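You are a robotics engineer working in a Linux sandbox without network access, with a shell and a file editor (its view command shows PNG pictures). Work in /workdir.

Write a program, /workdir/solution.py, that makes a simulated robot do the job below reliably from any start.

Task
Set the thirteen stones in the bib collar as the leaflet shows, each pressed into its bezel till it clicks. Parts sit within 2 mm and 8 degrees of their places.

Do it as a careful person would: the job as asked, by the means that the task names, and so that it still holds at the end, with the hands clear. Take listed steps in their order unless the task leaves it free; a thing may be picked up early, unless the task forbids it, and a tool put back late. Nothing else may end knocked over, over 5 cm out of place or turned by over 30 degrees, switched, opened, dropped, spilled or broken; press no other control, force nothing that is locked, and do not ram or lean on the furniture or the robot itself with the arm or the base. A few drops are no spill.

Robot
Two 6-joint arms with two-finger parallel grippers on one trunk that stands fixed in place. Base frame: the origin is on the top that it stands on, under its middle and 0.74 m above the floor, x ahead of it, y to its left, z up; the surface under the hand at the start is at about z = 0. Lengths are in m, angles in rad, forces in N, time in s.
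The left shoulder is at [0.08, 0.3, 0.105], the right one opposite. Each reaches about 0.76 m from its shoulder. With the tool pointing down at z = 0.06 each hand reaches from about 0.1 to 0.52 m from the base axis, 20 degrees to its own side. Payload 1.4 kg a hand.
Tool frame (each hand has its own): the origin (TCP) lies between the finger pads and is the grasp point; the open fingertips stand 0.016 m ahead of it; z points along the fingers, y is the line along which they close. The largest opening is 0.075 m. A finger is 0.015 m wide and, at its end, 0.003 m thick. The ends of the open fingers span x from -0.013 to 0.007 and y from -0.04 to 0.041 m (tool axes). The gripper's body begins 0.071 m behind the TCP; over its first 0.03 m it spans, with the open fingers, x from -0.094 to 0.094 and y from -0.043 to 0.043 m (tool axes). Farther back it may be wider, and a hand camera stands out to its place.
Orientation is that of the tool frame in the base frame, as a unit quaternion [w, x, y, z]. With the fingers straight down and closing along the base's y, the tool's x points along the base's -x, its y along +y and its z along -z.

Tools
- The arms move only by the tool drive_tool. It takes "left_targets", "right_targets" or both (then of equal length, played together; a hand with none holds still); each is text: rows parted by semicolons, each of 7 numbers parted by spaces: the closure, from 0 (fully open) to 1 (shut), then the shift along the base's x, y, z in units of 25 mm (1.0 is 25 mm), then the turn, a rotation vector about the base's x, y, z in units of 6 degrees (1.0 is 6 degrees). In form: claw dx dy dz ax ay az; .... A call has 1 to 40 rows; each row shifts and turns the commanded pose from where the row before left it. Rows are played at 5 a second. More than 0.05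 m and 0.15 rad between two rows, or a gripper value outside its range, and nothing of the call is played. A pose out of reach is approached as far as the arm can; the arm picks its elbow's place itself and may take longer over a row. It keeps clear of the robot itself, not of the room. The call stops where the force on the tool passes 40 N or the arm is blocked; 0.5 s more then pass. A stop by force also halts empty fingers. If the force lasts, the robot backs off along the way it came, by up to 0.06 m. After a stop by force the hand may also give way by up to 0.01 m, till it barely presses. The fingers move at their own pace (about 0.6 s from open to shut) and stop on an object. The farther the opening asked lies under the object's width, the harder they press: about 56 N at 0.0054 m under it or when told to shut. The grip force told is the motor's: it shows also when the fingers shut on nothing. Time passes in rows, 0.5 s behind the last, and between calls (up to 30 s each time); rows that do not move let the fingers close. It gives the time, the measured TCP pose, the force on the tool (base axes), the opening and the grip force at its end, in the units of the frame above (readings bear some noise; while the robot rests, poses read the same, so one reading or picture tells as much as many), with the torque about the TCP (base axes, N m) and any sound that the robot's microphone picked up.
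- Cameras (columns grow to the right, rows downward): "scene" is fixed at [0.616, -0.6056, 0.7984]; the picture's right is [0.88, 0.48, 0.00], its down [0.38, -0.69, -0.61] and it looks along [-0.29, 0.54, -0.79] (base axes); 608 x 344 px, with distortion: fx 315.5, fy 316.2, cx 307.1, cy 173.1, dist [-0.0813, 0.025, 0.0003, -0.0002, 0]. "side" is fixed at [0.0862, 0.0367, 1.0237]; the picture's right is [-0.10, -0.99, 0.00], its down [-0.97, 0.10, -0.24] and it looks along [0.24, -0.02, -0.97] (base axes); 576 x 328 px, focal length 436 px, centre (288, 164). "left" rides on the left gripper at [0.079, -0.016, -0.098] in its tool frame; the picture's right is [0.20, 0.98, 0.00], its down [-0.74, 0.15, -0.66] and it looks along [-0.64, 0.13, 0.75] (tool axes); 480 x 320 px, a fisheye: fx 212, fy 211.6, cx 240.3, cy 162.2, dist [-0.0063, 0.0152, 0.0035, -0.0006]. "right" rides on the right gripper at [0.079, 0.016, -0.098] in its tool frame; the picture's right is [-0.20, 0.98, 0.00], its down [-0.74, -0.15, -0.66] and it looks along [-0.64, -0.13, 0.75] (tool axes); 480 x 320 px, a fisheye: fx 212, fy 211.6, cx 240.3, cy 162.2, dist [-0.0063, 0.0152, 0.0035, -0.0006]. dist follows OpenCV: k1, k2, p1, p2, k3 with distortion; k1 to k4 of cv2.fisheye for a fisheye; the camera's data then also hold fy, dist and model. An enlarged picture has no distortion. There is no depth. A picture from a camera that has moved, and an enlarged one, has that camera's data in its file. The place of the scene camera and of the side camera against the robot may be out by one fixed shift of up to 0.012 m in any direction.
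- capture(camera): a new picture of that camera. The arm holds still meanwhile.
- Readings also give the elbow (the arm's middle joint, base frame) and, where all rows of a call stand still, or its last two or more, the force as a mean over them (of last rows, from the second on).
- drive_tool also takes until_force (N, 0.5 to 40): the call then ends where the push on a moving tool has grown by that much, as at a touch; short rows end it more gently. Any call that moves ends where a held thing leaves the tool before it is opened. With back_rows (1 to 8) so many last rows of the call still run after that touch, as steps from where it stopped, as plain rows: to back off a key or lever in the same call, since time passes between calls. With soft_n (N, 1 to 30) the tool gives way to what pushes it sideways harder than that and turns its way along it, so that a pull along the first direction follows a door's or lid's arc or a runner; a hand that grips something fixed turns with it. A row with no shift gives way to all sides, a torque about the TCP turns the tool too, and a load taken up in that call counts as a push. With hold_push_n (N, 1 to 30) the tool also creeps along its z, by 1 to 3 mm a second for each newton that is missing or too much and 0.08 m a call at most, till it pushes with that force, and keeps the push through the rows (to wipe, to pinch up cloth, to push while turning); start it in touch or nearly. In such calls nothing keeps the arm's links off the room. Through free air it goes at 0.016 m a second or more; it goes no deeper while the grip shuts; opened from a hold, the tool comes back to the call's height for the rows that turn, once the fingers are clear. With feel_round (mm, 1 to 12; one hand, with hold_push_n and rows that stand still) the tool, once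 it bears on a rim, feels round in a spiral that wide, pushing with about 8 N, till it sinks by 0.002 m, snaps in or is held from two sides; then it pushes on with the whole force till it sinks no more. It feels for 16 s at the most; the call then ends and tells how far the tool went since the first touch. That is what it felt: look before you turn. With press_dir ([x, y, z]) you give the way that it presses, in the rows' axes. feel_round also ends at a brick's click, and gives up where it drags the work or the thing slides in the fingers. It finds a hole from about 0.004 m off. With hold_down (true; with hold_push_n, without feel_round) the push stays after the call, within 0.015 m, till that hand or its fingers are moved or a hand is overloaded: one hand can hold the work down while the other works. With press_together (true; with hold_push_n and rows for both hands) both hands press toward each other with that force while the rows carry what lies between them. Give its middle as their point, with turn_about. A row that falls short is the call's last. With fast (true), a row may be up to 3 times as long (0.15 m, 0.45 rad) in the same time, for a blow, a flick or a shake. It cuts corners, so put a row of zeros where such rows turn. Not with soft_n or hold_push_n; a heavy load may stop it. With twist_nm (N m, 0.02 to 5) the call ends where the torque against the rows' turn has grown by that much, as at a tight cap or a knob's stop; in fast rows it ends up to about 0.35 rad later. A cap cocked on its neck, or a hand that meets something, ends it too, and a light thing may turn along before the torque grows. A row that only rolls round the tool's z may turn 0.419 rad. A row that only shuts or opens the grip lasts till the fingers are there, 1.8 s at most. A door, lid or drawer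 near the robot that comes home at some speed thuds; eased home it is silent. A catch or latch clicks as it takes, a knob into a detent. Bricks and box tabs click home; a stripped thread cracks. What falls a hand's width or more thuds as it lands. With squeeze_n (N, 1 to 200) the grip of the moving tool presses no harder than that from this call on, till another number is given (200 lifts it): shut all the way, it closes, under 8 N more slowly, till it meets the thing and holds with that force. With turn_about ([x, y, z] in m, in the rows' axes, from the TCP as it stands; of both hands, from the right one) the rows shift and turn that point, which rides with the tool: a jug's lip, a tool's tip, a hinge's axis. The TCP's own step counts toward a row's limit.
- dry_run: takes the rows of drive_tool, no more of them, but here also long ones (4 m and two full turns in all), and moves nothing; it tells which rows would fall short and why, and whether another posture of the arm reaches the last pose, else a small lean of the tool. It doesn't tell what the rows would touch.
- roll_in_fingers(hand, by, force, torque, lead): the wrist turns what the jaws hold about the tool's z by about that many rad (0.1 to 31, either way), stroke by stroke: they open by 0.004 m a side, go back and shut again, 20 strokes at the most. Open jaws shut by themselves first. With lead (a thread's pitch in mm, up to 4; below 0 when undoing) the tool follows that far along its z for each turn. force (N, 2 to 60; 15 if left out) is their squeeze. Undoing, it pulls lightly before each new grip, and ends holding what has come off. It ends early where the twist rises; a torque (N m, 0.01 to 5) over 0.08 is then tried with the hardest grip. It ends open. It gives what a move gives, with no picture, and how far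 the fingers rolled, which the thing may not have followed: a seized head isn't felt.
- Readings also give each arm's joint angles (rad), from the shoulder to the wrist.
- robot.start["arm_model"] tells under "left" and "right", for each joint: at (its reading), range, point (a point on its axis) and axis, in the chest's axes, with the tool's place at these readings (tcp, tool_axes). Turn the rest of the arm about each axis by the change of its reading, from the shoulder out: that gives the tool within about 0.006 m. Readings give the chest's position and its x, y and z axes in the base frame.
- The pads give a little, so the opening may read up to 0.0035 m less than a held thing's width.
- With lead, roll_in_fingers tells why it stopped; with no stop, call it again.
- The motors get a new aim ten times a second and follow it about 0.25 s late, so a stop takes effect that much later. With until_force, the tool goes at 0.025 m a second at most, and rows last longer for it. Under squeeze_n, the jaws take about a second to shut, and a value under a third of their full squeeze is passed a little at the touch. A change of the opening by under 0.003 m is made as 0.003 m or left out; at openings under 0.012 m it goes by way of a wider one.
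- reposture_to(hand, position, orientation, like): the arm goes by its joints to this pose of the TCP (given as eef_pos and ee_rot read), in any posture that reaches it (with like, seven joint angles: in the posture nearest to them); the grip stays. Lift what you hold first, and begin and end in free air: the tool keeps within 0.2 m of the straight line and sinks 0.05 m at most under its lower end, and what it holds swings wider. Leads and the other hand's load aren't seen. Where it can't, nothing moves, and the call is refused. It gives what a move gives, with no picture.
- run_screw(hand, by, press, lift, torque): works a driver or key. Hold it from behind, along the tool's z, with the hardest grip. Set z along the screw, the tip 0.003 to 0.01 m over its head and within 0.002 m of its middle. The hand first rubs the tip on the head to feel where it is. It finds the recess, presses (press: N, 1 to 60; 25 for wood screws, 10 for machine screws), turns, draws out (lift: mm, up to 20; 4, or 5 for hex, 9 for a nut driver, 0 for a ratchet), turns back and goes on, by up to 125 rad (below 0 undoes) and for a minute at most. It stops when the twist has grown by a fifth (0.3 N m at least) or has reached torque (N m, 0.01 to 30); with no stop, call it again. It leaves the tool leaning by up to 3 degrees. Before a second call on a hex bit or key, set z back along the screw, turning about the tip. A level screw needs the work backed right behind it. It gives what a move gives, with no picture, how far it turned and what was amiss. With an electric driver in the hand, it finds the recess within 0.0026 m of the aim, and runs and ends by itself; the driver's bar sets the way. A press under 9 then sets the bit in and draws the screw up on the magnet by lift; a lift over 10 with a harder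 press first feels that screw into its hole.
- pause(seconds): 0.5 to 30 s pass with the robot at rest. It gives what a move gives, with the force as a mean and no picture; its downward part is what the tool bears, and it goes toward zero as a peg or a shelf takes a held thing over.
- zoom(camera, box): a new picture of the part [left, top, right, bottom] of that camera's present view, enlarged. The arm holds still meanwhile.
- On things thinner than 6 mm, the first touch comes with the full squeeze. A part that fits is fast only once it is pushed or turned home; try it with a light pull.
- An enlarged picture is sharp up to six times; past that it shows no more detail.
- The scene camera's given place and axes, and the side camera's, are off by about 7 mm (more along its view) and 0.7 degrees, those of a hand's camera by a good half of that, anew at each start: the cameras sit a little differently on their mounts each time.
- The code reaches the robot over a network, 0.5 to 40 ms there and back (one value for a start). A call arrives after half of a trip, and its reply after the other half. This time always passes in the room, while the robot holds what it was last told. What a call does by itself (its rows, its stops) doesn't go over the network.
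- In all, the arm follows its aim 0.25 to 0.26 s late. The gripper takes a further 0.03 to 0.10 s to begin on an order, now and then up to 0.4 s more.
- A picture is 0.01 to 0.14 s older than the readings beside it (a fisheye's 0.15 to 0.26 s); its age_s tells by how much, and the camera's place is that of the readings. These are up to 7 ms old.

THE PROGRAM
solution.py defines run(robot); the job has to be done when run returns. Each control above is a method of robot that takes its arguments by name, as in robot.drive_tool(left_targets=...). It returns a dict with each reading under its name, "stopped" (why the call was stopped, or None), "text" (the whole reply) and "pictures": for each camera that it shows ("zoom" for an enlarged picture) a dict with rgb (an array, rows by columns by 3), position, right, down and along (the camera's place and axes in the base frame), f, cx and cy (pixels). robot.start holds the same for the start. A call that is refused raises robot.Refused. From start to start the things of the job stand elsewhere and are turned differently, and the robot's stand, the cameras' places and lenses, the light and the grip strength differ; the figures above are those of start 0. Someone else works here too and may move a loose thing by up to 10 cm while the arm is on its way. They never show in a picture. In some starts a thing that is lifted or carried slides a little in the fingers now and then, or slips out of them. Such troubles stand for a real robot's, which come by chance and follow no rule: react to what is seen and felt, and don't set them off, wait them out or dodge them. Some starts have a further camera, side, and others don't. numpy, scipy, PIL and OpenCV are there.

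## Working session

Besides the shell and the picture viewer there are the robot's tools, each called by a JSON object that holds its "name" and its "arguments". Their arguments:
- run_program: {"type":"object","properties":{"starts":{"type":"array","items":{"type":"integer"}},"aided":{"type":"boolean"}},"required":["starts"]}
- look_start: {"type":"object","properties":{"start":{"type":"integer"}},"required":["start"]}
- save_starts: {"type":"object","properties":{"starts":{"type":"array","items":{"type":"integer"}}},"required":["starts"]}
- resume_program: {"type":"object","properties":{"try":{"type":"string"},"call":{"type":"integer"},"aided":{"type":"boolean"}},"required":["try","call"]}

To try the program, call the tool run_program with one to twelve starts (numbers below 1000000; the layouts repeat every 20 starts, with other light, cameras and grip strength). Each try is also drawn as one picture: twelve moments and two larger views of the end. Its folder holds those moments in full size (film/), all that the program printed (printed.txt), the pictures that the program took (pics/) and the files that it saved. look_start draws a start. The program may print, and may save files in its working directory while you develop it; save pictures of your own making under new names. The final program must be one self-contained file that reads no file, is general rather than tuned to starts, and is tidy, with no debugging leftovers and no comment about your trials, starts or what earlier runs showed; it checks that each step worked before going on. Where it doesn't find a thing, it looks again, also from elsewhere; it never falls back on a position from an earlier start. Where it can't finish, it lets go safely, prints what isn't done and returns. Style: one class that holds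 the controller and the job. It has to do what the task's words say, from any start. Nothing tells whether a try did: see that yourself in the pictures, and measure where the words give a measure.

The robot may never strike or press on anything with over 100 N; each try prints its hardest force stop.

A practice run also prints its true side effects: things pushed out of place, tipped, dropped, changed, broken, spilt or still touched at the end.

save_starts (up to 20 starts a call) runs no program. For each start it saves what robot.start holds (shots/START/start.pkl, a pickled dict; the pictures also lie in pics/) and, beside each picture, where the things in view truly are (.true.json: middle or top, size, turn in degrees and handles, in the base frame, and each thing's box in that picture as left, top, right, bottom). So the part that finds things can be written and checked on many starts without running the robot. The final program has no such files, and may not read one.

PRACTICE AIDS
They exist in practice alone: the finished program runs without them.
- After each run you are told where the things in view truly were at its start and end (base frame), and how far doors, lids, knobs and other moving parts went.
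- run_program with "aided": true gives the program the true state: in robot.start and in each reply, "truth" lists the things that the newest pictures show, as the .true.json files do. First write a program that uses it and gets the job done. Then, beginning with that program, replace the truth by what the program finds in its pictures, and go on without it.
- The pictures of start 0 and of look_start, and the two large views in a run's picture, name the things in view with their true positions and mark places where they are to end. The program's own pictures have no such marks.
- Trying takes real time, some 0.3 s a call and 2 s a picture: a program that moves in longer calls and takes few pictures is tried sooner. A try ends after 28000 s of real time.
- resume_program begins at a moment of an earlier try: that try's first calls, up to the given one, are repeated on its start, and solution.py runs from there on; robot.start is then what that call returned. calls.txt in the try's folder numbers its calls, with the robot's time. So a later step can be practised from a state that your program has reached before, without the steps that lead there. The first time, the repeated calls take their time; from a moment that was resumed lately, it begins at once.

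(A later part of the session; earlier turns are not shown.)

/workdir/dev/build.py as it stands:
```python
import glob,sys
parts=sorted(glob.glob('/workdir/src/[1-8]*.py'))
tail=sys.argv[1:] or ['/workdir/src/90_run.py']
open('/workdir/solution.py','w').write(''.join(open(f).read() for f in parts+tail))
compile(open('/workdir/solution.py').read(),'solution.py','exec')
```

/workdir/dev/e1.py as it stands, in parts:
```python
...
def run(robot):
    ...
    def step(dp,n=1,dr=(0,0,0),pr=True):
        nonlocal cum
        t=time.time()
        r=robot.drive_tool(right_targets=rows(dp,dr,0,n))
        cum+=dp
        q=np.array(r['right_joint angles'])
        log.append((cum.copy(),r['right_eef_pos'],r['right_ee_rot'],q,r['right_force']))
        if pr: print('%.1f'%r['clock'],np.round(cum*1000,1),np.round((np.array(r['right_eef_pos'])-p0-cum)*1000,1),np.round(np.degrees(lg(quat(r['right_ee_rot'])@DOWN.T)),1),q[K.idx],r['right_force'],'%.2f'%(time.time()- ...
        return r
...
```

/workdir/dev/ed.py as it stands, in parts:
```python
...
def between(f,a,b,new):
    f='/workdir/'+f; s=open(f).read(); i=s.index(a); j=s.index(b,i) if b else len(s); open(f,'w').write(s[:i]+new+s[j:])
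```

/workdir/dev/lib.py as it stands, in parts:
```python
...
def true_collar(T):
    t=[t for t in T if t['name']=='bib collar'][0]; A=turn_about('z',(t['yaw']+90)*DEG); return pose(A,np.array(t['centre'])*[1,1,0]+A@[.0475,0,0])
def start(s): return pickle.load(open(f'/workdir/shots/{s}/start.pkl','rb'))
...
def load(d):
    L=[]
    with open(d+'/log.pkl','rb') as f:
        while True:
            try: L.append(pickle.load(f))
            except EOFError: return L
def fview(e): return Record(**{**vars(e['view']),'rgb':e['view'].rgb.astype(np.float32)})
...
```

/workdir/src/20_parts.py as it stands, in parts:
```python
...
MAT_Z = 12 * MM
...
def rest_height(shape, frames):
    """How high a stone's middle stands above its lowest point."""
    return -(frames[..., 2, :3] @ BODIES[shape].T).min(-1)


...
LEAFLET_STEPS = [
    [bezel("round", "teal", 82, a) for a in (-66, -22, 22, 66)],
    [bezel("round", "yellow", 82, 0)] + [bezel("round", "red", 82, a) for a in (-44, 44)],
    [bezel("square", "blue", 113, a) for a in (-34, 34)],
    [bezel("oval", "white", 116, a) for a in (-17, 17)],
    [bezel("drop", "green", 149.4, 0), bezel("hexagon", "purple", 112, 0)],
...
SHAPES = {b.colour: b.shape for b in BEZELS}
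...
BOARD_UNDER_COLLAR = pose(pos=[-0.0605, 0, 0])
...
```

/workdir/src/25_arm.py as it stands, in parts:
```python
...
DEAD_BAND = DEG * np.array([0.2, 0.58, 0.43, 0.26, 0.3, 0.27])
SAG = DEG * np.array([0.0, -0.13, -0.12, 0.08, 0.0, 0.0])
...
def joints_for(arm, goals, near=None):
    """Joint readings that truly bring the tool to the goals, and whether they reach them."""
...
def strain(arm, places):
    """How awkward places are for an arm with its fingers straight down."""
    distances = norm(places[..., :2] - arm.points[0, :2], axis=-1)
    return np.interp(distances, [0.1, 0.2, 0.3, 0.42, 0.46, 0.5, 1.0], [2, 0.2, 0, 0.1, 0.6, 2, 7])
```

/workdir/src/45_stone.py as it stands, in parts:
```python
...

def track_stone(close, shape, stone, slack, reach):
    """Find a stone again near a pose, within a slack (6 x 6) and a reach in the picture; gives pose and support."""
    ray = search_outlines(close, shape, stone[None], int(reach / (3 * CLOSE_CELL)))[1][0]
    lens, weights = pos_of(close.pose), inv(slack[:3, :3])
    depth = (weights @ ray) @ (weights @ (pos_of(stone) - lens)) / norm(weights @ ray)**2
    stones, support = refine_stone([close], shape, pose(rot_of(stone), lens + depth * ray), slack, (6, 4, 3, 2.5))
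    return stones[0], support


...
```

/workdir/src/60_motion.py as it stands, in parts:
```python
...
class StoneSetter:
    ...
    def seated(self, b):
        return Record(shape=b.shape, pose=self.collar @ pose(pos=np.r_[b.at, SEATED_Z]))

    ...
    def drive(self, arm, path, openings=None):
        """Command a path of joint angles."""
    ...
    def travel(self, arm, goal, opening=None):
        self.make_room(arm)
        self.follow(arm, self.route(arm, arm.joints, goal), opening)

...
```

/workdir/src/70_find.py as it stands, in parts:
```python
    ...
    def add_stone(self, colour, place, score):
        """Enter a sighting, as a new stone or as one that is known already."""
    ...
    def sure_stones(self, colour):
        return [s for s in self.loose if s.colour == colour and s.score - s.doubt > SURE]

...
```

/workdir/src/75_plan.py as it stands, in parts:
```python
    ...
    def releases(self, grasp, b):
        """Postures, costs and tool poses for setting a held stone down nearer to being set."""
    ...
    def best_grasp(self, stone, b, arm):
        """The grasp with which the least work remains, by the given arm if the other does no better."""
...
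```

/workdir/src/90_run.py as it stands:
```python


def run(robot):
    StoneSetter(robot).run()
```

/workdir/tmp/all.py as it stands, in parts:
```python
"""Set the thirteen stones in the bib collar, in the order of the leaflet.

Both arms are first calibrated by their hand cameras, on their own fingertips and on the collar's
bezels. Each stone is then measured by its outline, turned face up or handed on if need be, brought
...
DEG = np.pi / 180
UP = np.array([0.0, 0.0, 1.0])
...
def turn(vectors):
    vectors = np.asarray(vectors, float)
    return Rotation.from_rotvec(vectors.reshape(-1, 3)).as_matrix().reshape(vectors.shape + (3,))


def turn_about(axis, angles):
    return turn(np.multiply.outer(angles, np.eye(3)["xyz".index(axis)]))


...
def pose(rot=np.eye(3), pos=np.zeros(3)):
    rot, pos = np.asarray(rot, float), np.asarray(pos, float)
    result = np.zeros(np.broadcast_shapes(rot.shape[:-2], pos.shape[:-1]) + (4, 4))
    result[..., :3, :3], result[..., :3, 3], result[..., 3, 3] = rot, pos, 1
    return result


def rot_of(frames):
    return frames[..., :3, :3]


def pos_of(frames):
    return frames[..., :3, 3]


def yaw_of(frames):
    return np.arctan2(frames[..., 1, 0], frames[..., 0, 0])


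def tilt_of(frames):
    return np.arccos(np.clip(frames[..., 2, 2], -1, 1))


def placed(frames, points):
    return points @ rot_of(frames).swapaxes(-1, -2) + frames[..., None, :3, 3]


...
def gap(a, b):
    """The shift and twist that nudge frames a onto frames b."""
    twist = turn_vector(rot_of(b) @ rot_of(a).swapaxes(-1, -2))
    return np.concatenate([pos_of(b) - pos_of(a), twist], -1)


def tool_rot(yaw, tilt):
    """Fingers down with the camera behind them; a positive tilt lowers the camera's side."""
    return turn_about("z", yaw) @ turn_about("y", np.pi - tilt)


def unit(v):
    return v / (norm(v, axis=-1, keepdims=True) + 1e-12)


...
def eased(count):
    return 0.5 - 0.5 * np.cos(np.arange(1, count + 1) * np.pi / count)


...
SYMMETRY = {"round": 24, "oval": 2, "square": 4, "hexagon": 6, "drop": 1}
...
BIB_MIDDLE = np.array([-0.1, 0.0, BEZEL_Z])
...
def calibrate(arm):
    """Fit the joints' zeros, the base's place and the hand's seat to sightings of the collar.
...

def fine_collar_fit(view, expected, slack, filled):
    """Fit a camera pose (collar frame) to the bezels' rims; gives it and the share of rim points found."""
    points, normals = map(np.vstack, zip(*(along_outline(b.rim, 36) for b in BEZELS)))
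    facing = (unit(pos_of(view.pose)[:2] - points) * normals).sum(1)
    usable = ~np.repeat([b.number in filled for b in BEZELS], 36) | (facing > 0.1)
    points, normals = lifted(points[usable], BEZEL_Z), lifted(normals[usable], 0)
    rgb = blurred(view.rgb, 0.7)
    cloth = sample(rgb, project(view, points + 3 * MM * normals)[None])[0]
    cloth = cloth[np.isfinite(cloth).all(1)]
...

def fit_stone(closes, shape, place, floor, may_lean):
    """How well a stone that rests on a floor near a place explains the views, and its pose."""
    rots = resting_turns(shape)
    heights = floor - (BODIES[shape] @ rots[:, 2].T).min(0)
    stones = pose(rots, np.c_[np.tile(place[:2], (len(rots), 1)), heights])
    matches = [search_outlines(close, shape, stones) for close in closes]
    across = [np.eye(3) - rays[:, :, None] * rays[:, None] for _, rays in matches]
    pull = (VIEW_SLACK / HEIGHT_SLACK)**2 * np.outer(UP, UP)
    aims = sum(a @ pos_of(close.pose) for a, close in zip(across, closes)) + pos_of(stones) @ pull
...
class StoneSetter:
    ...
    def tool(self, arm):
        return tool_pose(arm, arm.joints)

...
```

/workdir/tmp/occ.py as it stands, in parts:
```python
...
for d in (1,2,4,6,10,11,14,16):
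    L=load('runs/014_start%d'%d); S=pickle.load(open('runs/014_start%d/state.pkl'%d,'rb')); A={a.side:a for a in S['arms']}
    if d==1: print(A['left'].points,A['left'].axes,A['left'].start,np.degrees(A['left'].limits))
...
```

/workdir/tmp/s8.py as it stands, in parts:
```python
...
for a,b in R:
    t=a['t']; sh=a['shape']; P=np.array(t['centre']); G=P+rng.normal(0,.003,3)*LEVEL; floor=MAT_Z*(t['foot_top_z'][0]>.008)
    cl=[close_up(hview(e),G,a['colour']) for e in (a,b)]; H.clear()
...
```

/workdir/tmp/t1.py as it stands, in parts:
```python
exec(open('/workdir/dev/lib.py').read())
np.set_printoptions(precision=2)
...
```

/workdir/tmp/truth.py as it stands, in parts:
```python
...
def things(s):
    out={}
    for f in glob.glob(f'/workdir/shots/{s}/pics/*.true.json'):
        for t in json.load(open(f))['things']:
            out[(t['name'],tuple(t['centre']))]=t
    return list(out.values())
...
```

```bash
cd /workdir && cat > tmp/p1.py <<'E'
exec(open('/workdir/dev/lib.py').read())
sys.path.insert(0,'tmp'); from truth import things
cv2.setNumThreads(1)
for s in map(int,sys.argv[1:]):
    j=StoneSetter(Record(start=start(s))); T=things(s); j.collar=true_collar(T); j.board=j.collar@BOARD_UNDER_COLLAR; S=[]
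    for t in T:
        if 'stone' in t['name'] and not any(norm(np.array(t['centre'])-u['centre'])<.005 for u in S): S.append(t)
    for t in S:
        c=t['name'].split()[0]; st=j.add_stone(c,np.array(t['centre']),2.); R=turn_about('z',(t['yaw']+90)*DEG)
        if t['tilt']:
            l=placed(inv(j.board),np.array([t['centre']]))[0]; out=rot_of(j.board)@(np.array([0,np.sign(l[1]),0]) if abs(l[1])>.33 else np.array([-1,0,0]))
            R=turn(np.cross(UP,out)*t['tilt']*DEG)@R
        st.floor=MAT_Z*(t['foot_top_z'][0]>.008); st.pose=pose(R,np.r_[t['centre'][:2],st.floor+rest_height(st.shape,R)])
        if c=='green': st.pose=st.pose@pose(pos=[-.00355,0,0])
    line=''; t0=time.time()
    for step in LEAFLET_STEPS:
        for b in sorted(step,key=lambda b:-b.at[1]):
            st=max(j.sure_stones(b.colour),key=lambda s:pos_of(inv(j.collar)@s.pose)[1]); line+=' | '+b.colour[:2]
            for k in range(6):
                arm=min(j.arms,key=lambda arm: strain(arm,pos_of(st.pose))+.5*strain(arm,pos_of(j.seated(b).pose)))
                try: g=j.best_grasp(st,b,arm)
                except Setback as e: line+=' FAIL'; break
                tl=lambda T:np.degrees(np.arcsin(-T[2,0]))
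                if g.seating: line+=' %s'%g.arm.side[0].upper()+('%.0f'%tl(g.tool) if abs(tl(g.tool))>1 else ''); break
                q,c,e=j.releases(g,b); P=e[c.argmin()]@g.hold; tt=np.degrees(tilt_of(P)); line+=' %s%.0f>%.0f(%.0f>%.0f)'%(g.arm.side[0],tl(g.tool),tl(e[c.argmin()]),np.degrees(tilt_of(st.pose)),tt)
                want=0 if tt<52 else 90 if tt<108 else 180
                R=rot_of(P) if abs(tt-want)<.5 else turn(unit(np.cross(UP,P[:3,2]))*(want-tt)*DEG)@rot_of(P)
                st.floor=MAT_Z; st.pose=pose(R,np.r_[P[:2,3],MAT_Z+rest_height(st.shape,R)])
            j.loose=[x for x in j.loose if x is not st]; j.filled.add(b.number)
    print(s,'%.0fs'%(time.time()-t0),line.replace('(0>0)',''),flush=True)
E
python3 tmp/p1.py 0 1 2 3 4 5 6 7 8 9 > tmp/a.txt 2>&1 & python3 tmp/p1.py 10 11 12 13 14 15 16 17 18 19 >tmp/b.txt 2>&1; wait; cat tmp/a.txt tmp/b.txt
```

```text
0 2s  | te L | te L | te R | te R | re R | ye R | re R | bl R | bl R | wh L6 | wh r0>0 R | gr R | pu R
1 6s  | te L | te L | te L | te R | re R | ye L | re R | bl R | bl R | wh L | wh L | gr L | pu r-28>50(180>102) r-18>50(90>22) R
2 8s  | te L | te L | te L | te R | re R | ye L | re R | bl R | bl r-28>50(180>102) r-18>50(90>22) R | wh l-28>50(180>102) l-18>50(90>22) R | wh L | gr L | pu R
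3 5s  | te L | te R | te R | te R | re R | ye L-6 | re R | bl r-28>50(90>12) R | bl R | wh L6 | wh L-6 | gr L | pu R
4 3s  | te R | te R | te R | te R | re r30>30 R | ye R | re r38>38 R | bl R | bl r20>20 R | wh R | wh R | gr R | pu R
5 1s  | te L | te L | te L | te R | re R | ye L | re R | bl R | bl R | wh L | wh L | gr L | pu L
6 11s  | te L | te L | te L | te R | re R | ye L | re R | bl R | bl r-28>50(180>102) r-18>50(90>22) R | wh L | wh L | gr L | pu r-28>50(180>102) r-18>50(90>22) R
7 1s  | te L | te L | te L | te R | re L | ye L | re R | bl L | bl R | wh L | wh L | gr L | pu R
8 2s  | te L | te R | te R | te R | re R | ye R | re R | bl R | bl R | wh L6 | wh R | gr L | pu R
9 1s  | te L | te L | te R | te R | re R | ye L | re R | bl R | bl R | wh L | wh L | gr L | pu R
Traceback (most recent call last):
  File "/workdir/tmp/p1.py", line 1, in <module>
    exec(open('/workdir/dev/lib.py').read())
    ~~~~^^^^^^^^^^^^^^^^^^^^^^^^^^^^^^^^^^^^
  File "<string>", line 3, in <module>
NameError: name 'np' is not defined
```

```bash
cd /workdir && python3 - <<'E'
s=open('dev/lib.py').read().split('\n')
s[1]="_s=''.join(open(_f).read() for _f in sorted(_g.glob('/workdir/src/[1-8]*.py'))); open('/workdir/tmp/all.py','w').write(_s); exec(compile(_s,'/workdir/tmp/all.py','exec'))"
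open('dev/lib.py','w').write('\n'.join(s))
E
python3 tmp/p1.py 10 11 12 13 14 > tmp/a.txt 2>&1 & python3 tmp/p1.py 15 16 17 18 19 >tmp/b.txt 2>&1; wait; cat tmp/a.txt tmp/b.txt
cat > dev/log.py <<'E'


import pickle, time, sys, traceback, builtins
np.set_printoptions(precision=1, suppress=True, linewidth=200)
def true_collar(T):
    t = [t for t in T if t['name'] == 'bib collar'][0]; A = turn_about('z', (t['yaw'] + 90) * DEG)
    return pose(A, np.array(t['centre']) * [1, 1, 0] + A @ [.0475, 0, 0])
NOW = [0, 0]
def ev(*a):
    with open('events.txt', 'a') as f: builtins.print('%d %.0f' % tuple(NOW), *a, file=f)
def print(*a, **k):
    ev('PRINT', *a); builtins.print('%d' % NOW[0], *[str(x)[:70] for x in a])
class Spy:
    def __init__(s, robot): s.r = robot; s.start = robot.start; s.Refused = robot.Refused; s.last = robot.start; s.n = {}
    def __getattr__(s, k):
        f = getattr(s.r, k)
        def g(**kw):
            s.last = f(**kw); s.n[k] = s.n.get(k, 0) + 1; NOW[1] = s.last.get('clock', NOW[1]); NOW[0] += 1
            if s.last.get('heard'): ev('heard', k, s.last['heard'], s.last.get('left_force'), s.last.get('right_force'))
            if s.last.get('stopped') or ' short' in s.last['text']:
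                ev('   !', k, s.last.get('stopped'), [str(v)[-200:][:160] if k != 'dry_run' else str(v).split(': ')[1][:45] for kk, v in s.last.items() if 'short' in kk or 'reach' in kk])
            return s.last
        return g
U = np.array([1e3] * 3 + [57.3] * 3)
class Logged(StoneSetter):
    def __init__(s, robot): s.tag = ''; s.truth = None; super().__init__(Spy(robot))
    def picture(s, arm, target, radius):
        v = super().picture(arm, target, radius); s.truth = s.robot.last.get('truth')
        f = sys._getframe(1); names = []
        while f and len(names) < 8: names.append(f.f_code.co_name); f = f.f_back
        e = dict(h=arm.side, tag=s.tag, by=names, view=Record(**{**vars(v), 'rgb': cv2.imencode('.jpg', v.rgb.astype(np.uint8)[..., ::-1], [1, 97, cv2.IMWRITE_JPEG_SAMPLING_FACTOR, cv2.IMWRITE_JPEG_SAMPLING_FACTOR_444])[1]}), tool=s.tool(arm), joints=arm.joints, width=arm.width,
                 truth=s.truth, target=target, collar=s.collar, board=s.board, filled=set(s.filled), clock=NOW[1], call=NOW[0], stone=getattr(s, 'cur', None),
                 hold=arm.held and arm.held.hold, held=arm.held and arm.held.stone.colour)
        with open('log.pkl', 'ab') as fh: pickle.dump(e, fh)
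        return v
    def save(s):
        with open('state.pkl', 'ab') as fh: pickle.dump((NOW[0], {k: v for k, v in vars(s).items() if k != 'robot'}), fh)
    def near(s, colour, P):
        S = [t for t in s.truth or [] if t['name'].startswith(colour + ' ') and 'stone' in t['name']]
        return min(S, key=lambda t: norm(np.array(t['centre']) - P)) if S else None
    def rel(s, colour, T):
        t = s.near(colour, pos_of(T))
        if not t: return ''
        sh = SHAPES[colour]; per = 360 / SYMMETRY[sh]; mid = placed(T, np.array([[.00355 * (sh == 'drop'), 0, 0]]))[0]
        return 'err %s yaw %.0f truetilt %s' % ((mid - t['centre']) * 1e3, 0 if sh == 'round' else (np.degrees(yaw_of(T)) - t['yaw'] - 90 + per / 2) % per - per / 2, t['tilt'])
    def close_look(s, arm, stone):
        s.cur = Record(colour=stone.colour, shape=stone.shape, pose=stone.pose.copy()); return super().close_look(arm, stone)
    def fill(s, b):
        s.tag = '%d %s' % (b.number, b.colour); ev('=====', s.tag); s.save(); super().fill(b)
    def survey(s):
        ev('calibrated', [(len(a.sightings), round(calibrate(a).max(), 1)) for a in s.arms]); super().survey(); ev('survey', [(x.colour[:2], round(float(x.score), 1)) for x in s.loose if x.score > 1.1], len(s.loose))
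    def inspect(s, stone, b):
        LAST.clear()
        try: arm = super().inspect(stone, b)
        finally: ev(' inspect', pos_of(stone.pose) * 1e3, 'tilt %.0f' % np.degrees(tilt_of(stone.pose)), 'worth', LAST, s.rel(stone.colour, stone.pose))
        return arm
    def pick(s, g):
        ev(' pick', g.arm.side, 'seating' if g.seating else 'deep', 'tilt %.0f' % np.degrees(np.arcsin(-g.tool[2, 0])), 'w %.1f' % (g.width * 1e3), 'level', g.level, 'cost %.2f' % g.cost, np.degrees(g.postures[1]).round()); LAST.clear(); h = g.hold.copy()
        try: super().pick(g)
        finally: ev('  picked', 'w %.1f' % (g.arm.width * 1e3), 'sup', LAST, 'off', pos_of(g.hold - h) * 1e3)
    def settle(s, arm, goal, *a):
        n = NOW[0]; super().settle(arm, goal, *a); ev('   settle', NOW[0] - n, gap(s.tool(arm), goal) * U)
    def touch_down(s, arm, expected):
        n = NOW[0]; r = super().touch_down(arm, expected); ev('   touch', NOW[0] - n, '%.1f' % (r * 1e3), gap(expected, s.tool(arm)) * U, s.robot.last[arm.side + '_force']); return r
    def check_hold(s, arm):
        h = arm.held.hold; LAST.clear(); super().check_hold(arm); ev('  hold', gap(h, arm.held.hold) * U, LAST, 'w %.1f' % (arm.width * 1e3))
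    def sight_collar(s, arm):
        LAST.clear(); old = s.collar
        try: C = super().sight_collar(arm)
        except Setback: ev('  collar failed', LAST); raise
        x = ''
        if arm.held and s.truth and any(t['name'] == 'bib collar' for t in s.truth): x = s.rel(arm.held.stone.colour, true_collar(s.truth) @ inv(C) @ s.tool(arm) @ arm.held.hold)
        ev('  collar', LAST, gap(old @ pose(pos=BIB_MIDDLE), C @ pose(pos=BIB_MIDDLE)) * U, x); return C
    def press(s, arm, goal):
        n = NOW[0]; r = super().press(arm, goal); ev('  press', r, NOW[0] - n, gap(goal, s.tool(arm)) * U, s.robot.last[arm.side + '_force'], 'w %.1f' % (arm.width * 1e3)); return r
    def put_down(s, arm, goal):
        ev(' put', arm.side, pos_of(goal) * 1e3, 'tool %.0f stone %.0f' % (np.degrees(np.arcsin(-goal[2, 0])), np.degrees(tilt_of(goal @ arm.held.hold)))); super().put_down(arm, goal)
LAST = []
def spy(name, k):
    f = globals()[name]
    def g(*a, **kw):
        r = f(*a, **kw); LAST.append(round(float(r[k]), 2)); return r
    globals()[name] = g
spy('fit_stone', 0); spy('track_stone', 1); spy('fine_collar_fit', 1)
def run(robot):
    j = Logged(robot); t0 = time.time()
    try: j.run()
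    except Exception: traceback.print_exc(file=sys.stdout); ev(traceback.format_exc())
    builtins.print('set', len(j.filled), 'clock %.0f real %.0f' % (NOW[1], time.time() - t0))
E
python3 - <<'E'
import sys; sys.path.insert(0,'/workdir/dev'); from ed import *
between('dev/lib.py','def fview','def hview','''def fview(e):
    r=e['view'].rgb
    if r.ndim<3: r=cv2.imdecode(r,1)[...,::-1]
    return Record(**{**vars(e['view']),'rgb':r.astype(np.float32)})
''')
E
python3 dev/build.py dev/log.py; df -h /workdir | tail -1; du -sh runs
```

```text
10 7s  | te L | te L | te L | te R | re R | ye L | re R | bl R | bl R | wh L | wh r-28>50(180>102) r-18>50(90>22) R | gr l30>-18(48>0) L | pu L
11 10s  | te L | te L | te r20>-24(136>92) r-28>50(90>12) R | te R | re R | ye L | re R | bl R | bl R | wh L | wh L | gr L | pu r10>-28(54>16) R
12 2s  | te L | te L | te L | te R | re L | ye L | re R | bl R6 | bl R | wh L | wh l0>0 R | gr R | pu r30>-24(54>0) R
13 7s  | te L | te L | te R | te R | re R | ye r20>20 R | re R | bl r-28>50(180>102) l-28>50(90>12) R | bl R | wh L6 | wh r0>0 R | gr L | pu r-24>-24 R
14 3s  | te l-28>50(90>12) L | te L | te R | te R | re R | ye L | re R | bl R | bl R | wh L | wh L | gr L | pu R
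15 1s  | te R | te R | te R | te R | re R | ye R | re R | bl R6 | bl R | wh L6 | wh l0>0 R | gr L | pu R
16 10s  | te L | te R | te R-6 | te R | re R | ye L-6 | re R | bl L | bl R | wh L12 | wh R | gr L | pu r-28>50(180>102) l-28>50(90>12) R
17 2s  | te L | te R | te R | te R | re R | ye R | re R | bl R | bl R | wh L6 | wh r10>10 R | gr L | pu r-10>-10 R
18 2s  | te L | te L | te R | te R | re R | ye L-6 | re R | bl R | bl R | wh L6 | wh R | gr L | pu r-10>-10 R
19 9s  | te L | te L | te R | te R | re R | ye L | re R | bl R | bl R | wh L | wh r-28>50(180>102) r-18>50(90>22) R | gr R | pu R
/dev/vda        252G  3.3G   78G   5% /
1.4G	runs
```

{"name": "run_program", "arguments": {"starts": [5,1], "aided": true}}

```text
start 5: the program ran to its end; ended at 818 s after 602 calls; force stops 0; side effects: none; picture: runs/015_start5/film.png
truly, at the start (base frame, m): teal round stone middle [0.382, 0.19, 0.018], turned -158.0 degrees; teal round stone middle [0.475, 0.2, 0.018], turned 126.0 degrees; teal round stone middle [0.352, -0.168, 0.018], turned -69.0 degrees; teal round stone middle [0.29, 0.285, 0.018], turned -159.0 degrees; red round stone middle [0.347, -0.35, 0.018], turned -120.0 degrees; red round stone middle [0.5, -0.14, 0.018], turned -48.0 degrees; yellow round stone middle [0.345, 0.168, 0.018], turned -11.0 degrees; purple hexagon stone middle [0.198, -0.056, 0.006], turned -44.0 degrees; green drop stone middle [0.23, 0.23, 0.018], turned 116.0 degrees; white oval stone middle [0.355, 0.282, 0.018], turned -80.0 degrees; white oval stone middle [0.184, 0.185, 0.006], turned -116.0 degrees; blue square stone middle [0.425, -0.284, 0.018], turned 177.0 degrees; blue square stone middle [0.27, -0.188, 0.018], turned 32.0 degrees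; beige project board middle [0.365, -0.02, 0.009], turned -90.0 degrees; bib collar middle [0.378, -0.02, 0.015], turned -90.0 degrees; leaflet middle [0.633, 0.001, 0.133], turned -90.0 degrees
truly, at the end (base frame, m): teal round stone middle [0.351, -0.056, 0.021], turned 98.0 degrees; teal round stone middle [0.348, 0.006, 0.021], turned 141.0 degrees; teal round stone middle [0.396, -0.098, 0.021], turned -110.0 degrees; teal round stone middle [0.389, 0.052, 0.021], turned 173.0 degrees; red round stone middle [0.369, -0.081, 0.021], turned -104.0 degrees; red round stone middle [0.364, 0.033, 0.021], turned -20.0 degrees; yellow round stone middle [0.343, -0.025, 0.022], turned -72.0 degrees; purple hexagon stone middle [0.314, -0.027, 0.021], turned -148.0 degrees; green drop stone middle [0.28, -0.028, 0.021], turned -87.0 degrees; white oval stone middle [0.313, 0.007, 0.021], turned -87.0 degrees; white oval stone middle [0.316, -0.061, 0.021], turned -87.0 degrees; blue square stone middle [0.335, -0.089, 0.021], turned -178.0 degrees; blue square stone middle [0.329, 0.037, 0.021], turned 2.0 degrees; bib collar middle [0.377, -0.024, 0.015], turned -87.0 degrees; beige project board middle [0.365, -0.02, 0.009], turned -90.0 degrees
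602 all thirteen stones clicked home
set 13 clock 818 real 1050

start 1: the program ran to its end; ended at 1342 s after 1087 calls; force stops 0; side effects: none; picture: runs/015_start1/film.png
truly, at the start (base frame, m): teal round stone middle [0.454, 0.178, 0.018], turned 83.0 degrees; teal round stone middle [0.445, 0.14, 0.018], turned 40.0 degrees; teal round stone middle [0.384, -0.238, 0.018], turned 33.0 degrees; teal round stone middle [0.275, 0.252, 0.018], turned -89.0 degrees; red round stone middle [0.442, -0.329, 0.018], turned 125.0 degrees; red round stone middle [0.449, -0.146, 0.018], turned -74.0 degrees; yellow round stone middle [0.478, 0.209, 0.018], turned -74.0 degrees; purple hexagon stone middle [0.181, -0.019, 0.006], turned -40.0 degrees; green drop stone middle [0.254, 0.15, 0.018], turned 148.0 degrees; white oval stone middle [0.33, 0.297, 0.018], turned 35.0 degrees; white oval stone middle [0.223, 0.245, 0.018], turned 17.0 degrees; blue square stone middle [0.383, -0.346, 0.018], turned 29.0 degrees; blue square stone middle [0.243, -0.151, 0.018], turned -14.0 degrees; beige project board middle [0.365, -0.02, 0.009], turned -90.0 degrees; bib collar middle [0.378, -0.02, 0.015], turned -90.0 degrees; leaflet middle [0.633, -0.012, 0.133], turned -91.0 degrees
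truly, at the end (base frame, m): teal round stone middle [0.305, -0.048, 0.024], turned 146.0 degrees; teal round stone middle [0.393, -0.234, 0.018], turned 158.0 degrees; teal round stone middle [0.359, -0.149, 0.03], turned 43.0 degrees; teal round stone middle [0.343, 0.0, 0.024], turned -58.0 degrees; red round stone middle [0.442, -0.329, 0.018], turned 125.0 degrees; red round stone middle [0.449, -0.146, 0.018], turned -74.0 degrees; yellow round stone middle [0.478, 0.209, 0.018], turned -74.0 degrees; purple hexagon stone middle [0.181, -0.019, 0.006], turned -40.0 degrees; green drop stone middle [0.254, 0.15, 0.018], turned 148.0 degrees; white oval stone middle [0.33, 0.297, 0.018], turned 35.0 degrees; white oval stone middle [0.223, 0.245, 0.018], turned 17.0 degrees; blue square stone middle [0.383, -0.346, 0.018], turned 29.0 degrees; blue square stone middle [0.243, -0.151, 0.018], turned -14.0 degrees; bib collar middle [0.336, -0.076, 0.02], turned -84.0 degrees; beige project board middle [0.365, -0.02, 0.009], turned -90.0 degrees
202 trying again: stopped in row 2 (left hand): the held thing left the tool; the comman
329 trying again: what looked like a teal stone has not its shape
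381 trying again: the bezels do not show as expected
945 trying again: the right fingers did not get the teal stone
1084 trying again: the right fingers did not get the teal stone
1087 not set: teal round, yellow round, red round, red round, blue square, 
set 3 clock 1342 real 1762
```

```bash
cd /workdir; head -48 runs/015_start5/events.txt | cut -c1-190; echo; grep -E 'press|picked' runs/015_start5/events.txt | cut -c1-150 | tail -20
```

```text
65 126 calibrated [(7, np.float64(1.3)), (7, np.float64(1.0))]
71 137    ! dry_run None ['the arm would meet the other arm; short by 0.']
114 191 survey [('gr', 1.9), ('te', 1.8), ('wh', 1.7), ('ye', 1.9), ('te', 1.8), ('wh', 1.2), ('te', 1.8), ('wh', 1.9), ('pu', 1.9), ('wh', 1.1), ('wh', 1.2), ('bl', 1.8), ('te', 1.9), ('re'
114 191 ===== 3 teal
120 195    ! dry_run None ["the arm would meet the robot's body; short by"]
123 200  inspect [292.5 282.3  18. ] tilt 0 worth [0.75] err [ 2.5 -2.7  0. ] yaw 0 truetilt 0
124 200  pick left seating tilt 0 w 15.5 level True cost 0.00 [  4.   2. 123.  52.  88.  -3.]
127 206    settle 1 [ 0.8  0.   0.1  0.1 -0.2 -0.1]
129 208    touch 2 0.4 [-0.2 -0.   0.   0.3  0.3 -0. ] [2.4, 0.5, 7.6]
134 213    settle 3 [-0.4  0.3 -0.4 -0.   0.4 -0.1]
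136 216   picked w 14.6 sup [0.83, 0.78] off [0.6 0.  0.4]
139 219   hold [-0.2  0.1  0.2  0.1 -0.   0. ] [0.79] w 14.6
140 219   collar [0.92] [-0.8  0.4 -0.5 -0.  -0.1 -0. ] err [-1.1 -0.3 -0.5] yaw 0 truetilt 0
142 221   collar [0.92] [ 0.4  0.2 -0.5 -0.1 -0.2 -0. ] err [-1.5  0.1 -0.2] yaw 0 truetilt 1
145 224    settle 3 [-1.1  1.3 -1.4  0.3  0.4  0.2]
148 230   press False 3 [-1.   1.1 -6.1  0.5  0.2  0.3] [-1.6, 0.6, 24.7] w 14.6
150 232   hold [-1.   0.   0.4  0.   0.1  0. ] [0.82] w 14.6
151 232   collar [0.93] [-1.2  0.6  0.  -0.1 -0.2  1. ] err [-0.5 -1.2 -1.5] yaw 0 truetilt 10
153 233   collar [0.93] [ 1.3 -0.2  0.3 -0.2 -0.2  0.2] err [-0.9 -0.7 -1.3] yaw 0 truetilt 10
156 236    settle 3 [ 1.5  1.1  0.3  0.1  0.  -0. ]
159 242   press False 3 [-0.7  1.4 -7.5  0.8  0.4  0.1] [-1.0, -0.6, 24.8] w 14.6
163 247   collar [0.91] [-1.7 -0.3 -0.  -0.1 -0.2  0.2] 
167 252    settle 4 [-1.6  1.3 -2.3  0.4  0.3 -0.1]
168 254 heard drive_tool snap [0.9, -0.4, 16.6] [0.8, 0.3, 0.1]
168 254   press True 1 [ 0.6 -0.9 -3.   0.4 -0.1 -0.2] [0.9, -0.4, 16.6] w 0.0
169 256 ===== 2 teal
176 264  inspect [478.2 198.   18. ] tilt 0 worth [0.85] err [ 3.2 -2.   0. ] yaw 0 truetilt 0
177 264  pick left seating tilt 0 w 15.5 level True cost 0.04 [ 18.  40.  71.  66.  88. -49.]
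181 271    settle 2 [ 0.9 -0.3  0.8  0.1 -0.1 -0.1]
183 273    touch 2 1.2 [ 0.1 -1.9  0.7  0.3 -0.3  0.1] [3.2, -0.6, 4.4]
189 279    settle 4 [ 0.  -0.7 -1.2 -0.2 -0.1 -0.3]
191 282   picked w 14.6 sup [0.82, 0.76] off [-0.7  0.   1.2]
194 286   hold [ 0.9  0.3  0.1 -0.1  0.1 -0.1] [0.85] w 14.6
195 286   collar [0.95] [-0.1 -0.3  0.1 -0.  -0.2  0. ] err [-0.8 -0.1  0.1] yaw 0 truetilt 1
197 288   collar [0.93] [ 0.5  0.3  0.1  0.  -0.2  0. ] err [-0.4  0.5 -0.2] yaw 0 truetilt 1
200 291    settle 3 [-1.3  0.7 -1.9  0.2  0.3 -0.2]
201 294 heard drive_tool snap [1.4, -1.5, 16.7] [1.4, -0.5, 0.9]
201 294   press True 1 [ 0.1 -2.2 -3.6 -0.1  0.  -0.2] [1.4, -1.5, 16.7] w 14.6
203 297 ===== 1 teal
210 305  inspect [384.4 187.8  18. ] tilt 0 worth [0.81] err [ 2.4 -2.2  0. ] yaw 0 truetilt 0
211 305  pick left seating tilt 0 w 15.5 level True cost 0.00 [19. 25. 95. 57. 88. -3.]
214 310    settle 1 [ 0.1  0.6 -0.9  0.2 -0.1  0.1]
216 312    touch 2 0.2 [-0.1 -1.5 -0.2 -0.2  0.1  0.2] [1.0, -0.3, 4.3]
222 318    settle 4 [ 0.4 -0.2 -0.5 -0.1 -0.1  0.1]
224 322   picked w 14.6 sup [0.81, 0.8] off [-0.4  0.   0.5]
227 327   hold [-1.2  0.5 -0.1 -0.  -0.1  0. ] [0.91] w 14.6
228 327   collar [0.9] [-0.2 -2.9 -0.1  0.1 -0.1 -0.4] err [-1.1  0.2 -0.3] yaw 0 truetilt 0
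230 329   collar [0.91] [-0.6 -0.2 -0.4  0.  -0.1  0. ] err [-1.3 -0.2 -0.2] yaw 0 truetilt 0

292 417   picked w 14.6 sup [0.78, 0.73] off [0.4 0.  0. ]
303 429   press True 1 [-1.1 -1.8 -1.1 -0.5 -0.1  0.3] [0.2, -0.3, 16.0] w 14.6
327 460   picked w 14.4 sup [0.77, 0.74] off [-1.3  0.  -0.8]
338 473   press True 1 [-0.8 -1.1 -3.5  0.1  0.3  0.3] [-2.8, 2.2, 14.3] w 14.6
362 505   picked w 14.4 sup [0.82, 0.8] off [-0.9  0.   1.4]
373 518   press True 1 [ 0.3  0.  -0.7 -0.1 -0.2  0.3] [2.2, 0.0, 17.8] w 14.4
396 546   picked w 14.8 sup [0.8, 0.8] off [ 0.5  0.  -0.1]
407 559   press True 1 [ 0.3 -1.4 -1.5 -0.7 -0.  -0.1] [3.5, 2.6, 17.9] w 14.8
431 589   picked w 14.8 sup [0.79, 0.81] off [1.7 0.  0.6]
441 600   press True 1 [ 1.  -1.1 -1.5  0.  -0.1 -0.4] [-1.8, -0.4, 16.6] w 14.8
465 629   picked w 14.4 sup [0.85, 0.8] off [-0.   0.   0.4]
475 641   press True 1 [-0.1 -0.1 -3.5  0.4  0.1 -0.3] [0.0, 0.6, 15.9] w 14.6
497 675   picked w 14.6 sup [0.86, 0.83] off [0.3 0.  0.3]
510 690   press False 3 [ 1.1  0.7 -4.3  0.5 -0.2 -0.3] [0.4, -0.1, 24.8] w 14.6
519 699   press True 1 [ 1.8  1.7 -5.3  0.9  0.1  0.1] [-1.7, 0.0, 13.3] w 14.6
542 728   picked w 19.4 sup [0.78, 0.7] off [1.2 0.  0.9]
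555 750   press False 3 [-4.1  0.5 -6.3  0.8  0.9 -0.1] [-1.2, 2.3, 25.7] w 19.4
563 757   press True 1 [-1.7 -1.2 -3.5 -0.2  0.4  0.1] [-1.2, -1.8, 15.7] w 19.4
589 798   picked w 18.2 sup [0.8, 0.68] off [ 0.5  0.  -0. ]
599 811   press True 1 [-0.4  0.3 -1.   0.   0.1  0.1] [3.2, 2.1, 18.6] w 18.2
```

```bash
cd /workdir && awk '$1>=175 && $1<=400' runs/015_start1/events.txt | grep -v settle | cut -c1-175
```

```text
178 265 heard drive_tool snap [3.9, -2.3, 17.3] [0.7, -0.7, -0.1]
178 265   press True 1 [-0.3  0.7 -2.5  0.2 -0.5  0.1] [3.9, -2.3, 17.3] w 14.8
180 268 ===== 1 teal
187 275  inspect [435.3 141.3  18. ] tilt 0 worth [0.84] err [-9.7  1.3  0. ] yaw 0 truetilt 0
188 275  pick left seating tilt 0 w 15.5 level True cost 0.04 [18. 42. 69. 69. 89. 44.]
195 287    touch 3 0.6 [-1.6 -0.5 -0.1 -0.3 -0.4 -0.2] [3.1, -0.8, 5.5]
202 294    ! drive_tool stopped in row 2 (left hand): the held thing left the tool; the commanded pose is now the measured one []
202 294   picked w 0.0 sup [0.8, 0.76] off [0.2 0.  1.3]
202 294 PRINT trying again: stopped in row 2 (left hand): the held thing left the tool; the commanded pose is now the measured one
212 305  inspect [432.3 146.4  18. ] tilt 0 worth [0.84] err [-9.7  1.4  0. ] yaw 0 truetilt 0
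213 305  pick left seating tilt 0 w 15.5 level True cost 0.03 [ 25.  42.  69.  69.  89. -35.]
219 315    touch 3 0.7 [ 0.1 -0.   0.  -0.  -0.4  0.1] [2.8, -0.4, 4.4]
226 323   picked w 14.8 sup [0.81, 0.73] off [-0.1  0.   1.6]
229 329   hold [-0.   0.1  0.2 -0.1 -0.2  0. ] [0.8] w 14.8
230 329   collar [0.86] [ 1.5 -0.8 -0.4 -0.  -0.1  0.1] err [-1.   0.1  0.5] yaw 0 truetilt 1
232 330   collar [0.82] [-0.1  0.4 -0.7  0.1 -0.1  0.1] err [-1.4  0.1 -0.3] yaw 0 truetilt 1
237 337 heard drive_tool snap [0.1, -1.3, 16.3] [0.4, -0.8, -0.4]
237 337   press True 1 [-1.   0.8 -2.1 -0.1  0.4 -0.1] [0.1, -1.3, 16.3] w 14.8
239 341 ===== 0 teal
247 355  inspect [ 373.2 -240.    18. ] tilt 0 worth [0.81] err [-10.8  -2.    0. ] yaw 0 truetilt 0
248 355  pick right seating tilt 0 w 15.5 level True cost 0.00 [10. 26. 94. 61. 88. -5.]
253 363    touch 2 1.7 [ 2.  -0.7  1.2 -0.1 -0.5  0. ] [4.0, 0.1, 4.8]
260 372   picked w 14.4 sup [0.8, 0.79] off [-1.5  0.  -1.2]
263 375   hold [ 1.4 -0.2  0.  -0.   0.1 -0. ] [0.82] w 14.4
264 375   collar [0.94] [-0.3 -1.1 -0.3 -0.2 -0.   0.2] err [-1.4  0.4 -0.3] yaw 0 truetilt 1
266 376   collar [0.89] [-0.5 -0.1 -0.6 -0.4 -0.1  0. ] err [-0.9  0.4 -0. ] yaw 0 truetilt 1
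273 386   press False 3 [-0.6 -0.2 -3.5 -0.3  0.2  0.3] [-0.7, -0.3, 28.2] w 14.4
275 388   hold [-0.5  0.1  0.4 -0.1  0.  -0. ] [0.85] w 14.4
276 388   collar [0.9] [-0.7 -0.7  0.3 -0.4 -0.1 -0.7] err [-0.9  1.4 -0.8] yaw 0 truetilt 1
278 389   collar [0.91] [ 1.6 -0.9  0.5 -0.2 -0.1 -0.3] err [-0.4  1.6 -0.5] yaw 0 truetilt 0
284 398   press False 3 [ 0.2  1.3 -4.8 -0.1  0.2  0.3] [-0.5, 0.6, 27.6] w 14.4
285 400 heard drive_tool snap [1.1, 1.0, 0.2] [2.3, 1.4, 0.7]
288 403   collar [0.93] [ 0.6 -0.5  0.2 -0.3 -0.1  0.5] 
292 410   press False 3 [-0.   0.8 -4.8 -0.2  0.1  0.1] [0.5, 0.2, 28.3] w 0.0
303 421  inspect [383.1 -96.8  27.6] tilt 27 worth [0.69, 0.67] err [-10.9  -1.8   6.6] yaw 0 truetilt 0
304 421  pick right deep tilt 10 w 15.5 level False cost 0.97 [ 31.  29.  87.  56.  84. -17.]
313 434   picked w 14.8 sup [0.61, 0.67] off [-0.1  0.  -0.5]
315 437 heard drive_tool pop [-1.8, -0.6, -0.8] [-1.1, -0.1, 2.3]
315 437  put right [ 325.2 -164.1   29.3] tool 38 stone 1
317 439    touch 1 10.9 [10.7  5.1  9.8  1.1 -2.4 -0.2] [-0.7, -1.1, 5.0]
329 453  inspect [ 356.2 -147.9   18. ] tilt 0 worth [0.54, 0.5] err [ -1.8   0.1 -12. ] yaw 0 truetilt 3
329 453 PRINT trying again: what looked like a teal stone has not its shape
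339 466  inspect [ 300.4 -110.5   27.7] tilt 29 worth [0.61, 0.68, 0.62, 0.66] err [-10.6  -1.5   1.7] yaw 0 truetilt 3
340 466  pick right deep tilt 0 w 15.5 level False cost 0.88 [ 38.  22.  98.  61.  88. -12.]
350 480 heard drive_tool pop [0.4, -0.7, -1.1] [0.4, 0.0, 0.3]
351 481   picked w 14.8 sup [0.73, 0.61] off [0.8 0.  0.4]
353 484  put right [ 327. -198.   31.] tool 30 stone 1
355 486    touch 1 7.1 [ 0.7  1.2  6.4 -0.2  0.4  0.1] [-0.5, -1.2, 10.0]
364 495  inspect [ 335.5 -194.2   18. ] tilt 0 worth [0.81] err [-10.5  -2.2   0. ] yaw 0 truetilt 0
365 495  pick right seating tilt 0 w 15.5 level True cost 0.00 [ 19.  21. 101.  59.  88.   6.]
370 503    touch 2 1.1 [ 1.6  0.3  0.6 -0.2 -0.2  0.1] [3.2, 1.0, 5.3]
377 512   picked w 14.8 sup [0.77, 0.77] off [-1.   0.  -0.9]
380 514   hold [-0.6 -0.1  0.3 -0.   0.  -0. ] [0.85] w 14.8
381 514   collar failed [0.09, 0.13]
381 514 PRINT trying again: the bezels do not show as expected
385 522  put right [ 329.6 -196.5   33.5] tool 0 stone 0
388 524    touch 2 0.2 [ 0.7 -0.8 -0.2 -0.3 -0.1 -0.2] [0.0, -0.7, 5.0]
397 533  inspect [ 332.4 -197.5   18. ] tilt 0 worth [0.81] err [-10.6  -2.5   0. ] yaw 0 truetilt 0
398 533  pick right deep tilt 0 w 15.5 level True cost 0.00 [ 18.  21. 103.  58.  88.   5.]
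```

View /workdir/runs/015_start5/film.png

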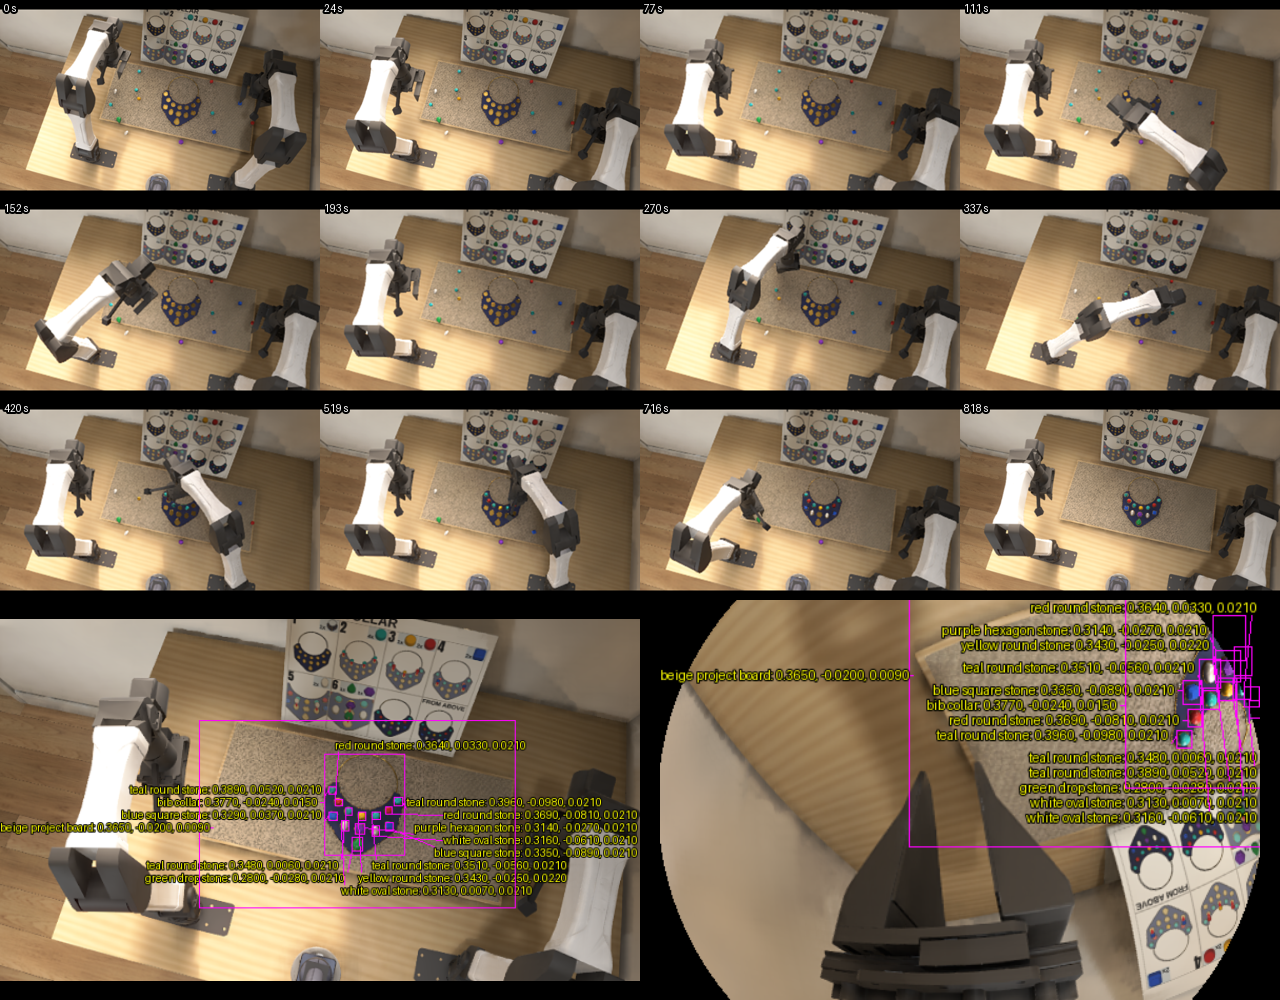

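```bash
cd /workdir && sed -i 's/\[.0475, 0, 0\]/[.0486, 0, 0]/; s/\[.0475,0,0\]/[.0486,0,0]/' dev/log.py dev/lib.py && cat > dev/res.py <<'E'
def restore(robot, path, call):
    j = Logged.__new__(Logged)
    with open('/workdir/runs/%s/state.pkl' % path, 'rb') as f:
        while True:
            n, st = pickle.load(f)
            if n == call: break
    vars(j).update(st); j.robot = Spy(robot); NOW[0] = call
    return j
E
cat > dev/d4.py <<'E'
def run(robot):
    j = restore(robot, '015_start5', 114); arm = j.arms[0]; rng = np.random.default_rng(0); L = []
    P = placed(j.collar, BIB_MIDDLE[None])[0] + .06 * UP
    j.travel(arm, joints_for(arm, pose(tool_rot(-.7, 0), P))[0], .02); q0 = arm.joints.copy()
    def rec(kind, pic=False):
        r = j.robot.last; e = dict(kind=kind, aim=arm.aim.copy(), q=arm.joints.copy(), raw=np.array(r['left_joint angles'])[arm.used], T=arm.reading.copy(), F=r['left_force'])
        if pic: StoneSetter.picture(j, arm, P, .03); e['qc'] = arm.joints.copy(); e['Tc'] = arm.reading.copy()
        L.append(e)
    rec('start', True); base = q0 + SAG
    for k, s in enumerate(np.r_[0:3:.25, 3:-3:-.25, -3:1:.25]):
        j.drive(arm, np.linspace(arm.aim, base + s * DEAD_BAND * [1, 1, -1, 1, 1, 1], 3)[[1, 2, 2]]); rec('stair', k % 3 == 0)
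    for k in range(40):
        j.drive(arm, np.linspace(arm.aim, base + rng.uniform(-2.5, 2.5, 6) * DEAD_BAND, 3)[[1, 2, 2]]); rec('rand')
    for k in range(25):
        a = base + rng.uniform(-2.5, 2.5, 6) * DEAD_BAND
        j.drive(arm, np.vstack([arm.aim + eased(10)[:, None] * (a - arm.aim), a])); rec('slow')
    pickle.dump(L, open('servo.pkl', 'wb'))
E
python3 dev/build.py dev/log.py dev/res.py dev/d4.py; sed -n '113,115p' runs/015_start5/calls.txt | cut -c1-150
```

```text
113 190.8 s drive_tool
114 190.8 s zoom
115 192.7 s drive_tool
```

{"name": "resume_program", "arguments": {"try": "015_start5", "call": 114}}

```text
start 5: the program ran to its end; ended at 368 s after 138 calls; force stops 0; side effects: none; picture: runs/016_start5/film.png
truly, at the start (base frame, m): teal round stone middle [0.382, 0.19, 0.018], turned -158.0 degrees; teal round stone middle [0.475, 0.2, 0.018], turned 126.0 degrees; teal round stone middle [0.352, -0.168, 0.018], turned -69.0 degrees; teal round stone middle [0.29, 0.285, 0.018], turned -159.0 degrees; red round stone middle [0.347, -0.35, 0.018], turned -120.0 degrees; red round stone middle [0.5, -0.14, 0.018], turned -48.0 degrees; yellow round stone middle [0.345, 0.168, 0.018], turned -11.0 degrees; purple hexagon stone middle [0.198, -0.056, 0.006], turned -44.0 degrees; green drop stone middle [0.23, 0.23, 0.018], turned 116.0 degrees; white oval stone middle [0.355, 0.282, 0.018], turned -80.0 degrees; white oval stone middle [0.184, 0.185, 0.006], turned -116.0 degrees; blue square stone middle [0.425, -0.284, 0.018], turned 177.0 degrees; blue square stone middle [0.27, -0.188, 0.018], turned 32.0 degrees; beige project board middle [0.365, -0.02, 0.009], turned -90.0 degrees; bib collar middle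 [0.378, -0.02, 0.015], turned -90.0 degrees; leaflet middle [0.633, 0.001, 0.133], turned -90.0 degrees
truly, at the end (base frame, m): teal round stone middle [0.382, 0.19, 0.018], turned -158.0 degrees; teal round stone middle [0.475, 0.2, 0.018], turned 126.0 degrees; teal round stone middle [0.352, -0.168, 0.018], turned -69.0 degrees; teal round stone middle [0.29, 0.285, 0.018], turned -159.0 degrees; red round stone middle [0.347, -0.35, 0.018], turned -120.0 degrees; red round stone middle [0.5, -0.14, 0.018], turned -48.0 degrees; yellow round stone middle [0.345, 0.168, 0.018], turned -11.0 degrees; purple hexagon stone middle [0.198, -0.056, 0.006], turned -44.0 degrees; green drop stone middle [0.23, 0.23, 0.018], turned 116.0 degrees; white oval stone middle [0.355, 0.282, 0.018], turned -80.0 degrees; white oval stone middle [0.184, 0.185, 0.006], turned -116.0 degrees; blue square stone middle [0.425, -0.284, 0.018], turned 177.0 degrees; blue square stone middle [0.27, -0.188, 0.018], turned 32.0 degrees; bib collar middle [0.378, -0.02, 0.015], turned -90.0 degrees; beige project board middle [0.365, -0.02, 0.009], turned -90.0 degrees; leaflet middle [0.633, 0.001, 0.133], turned -90.0 degrees
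```

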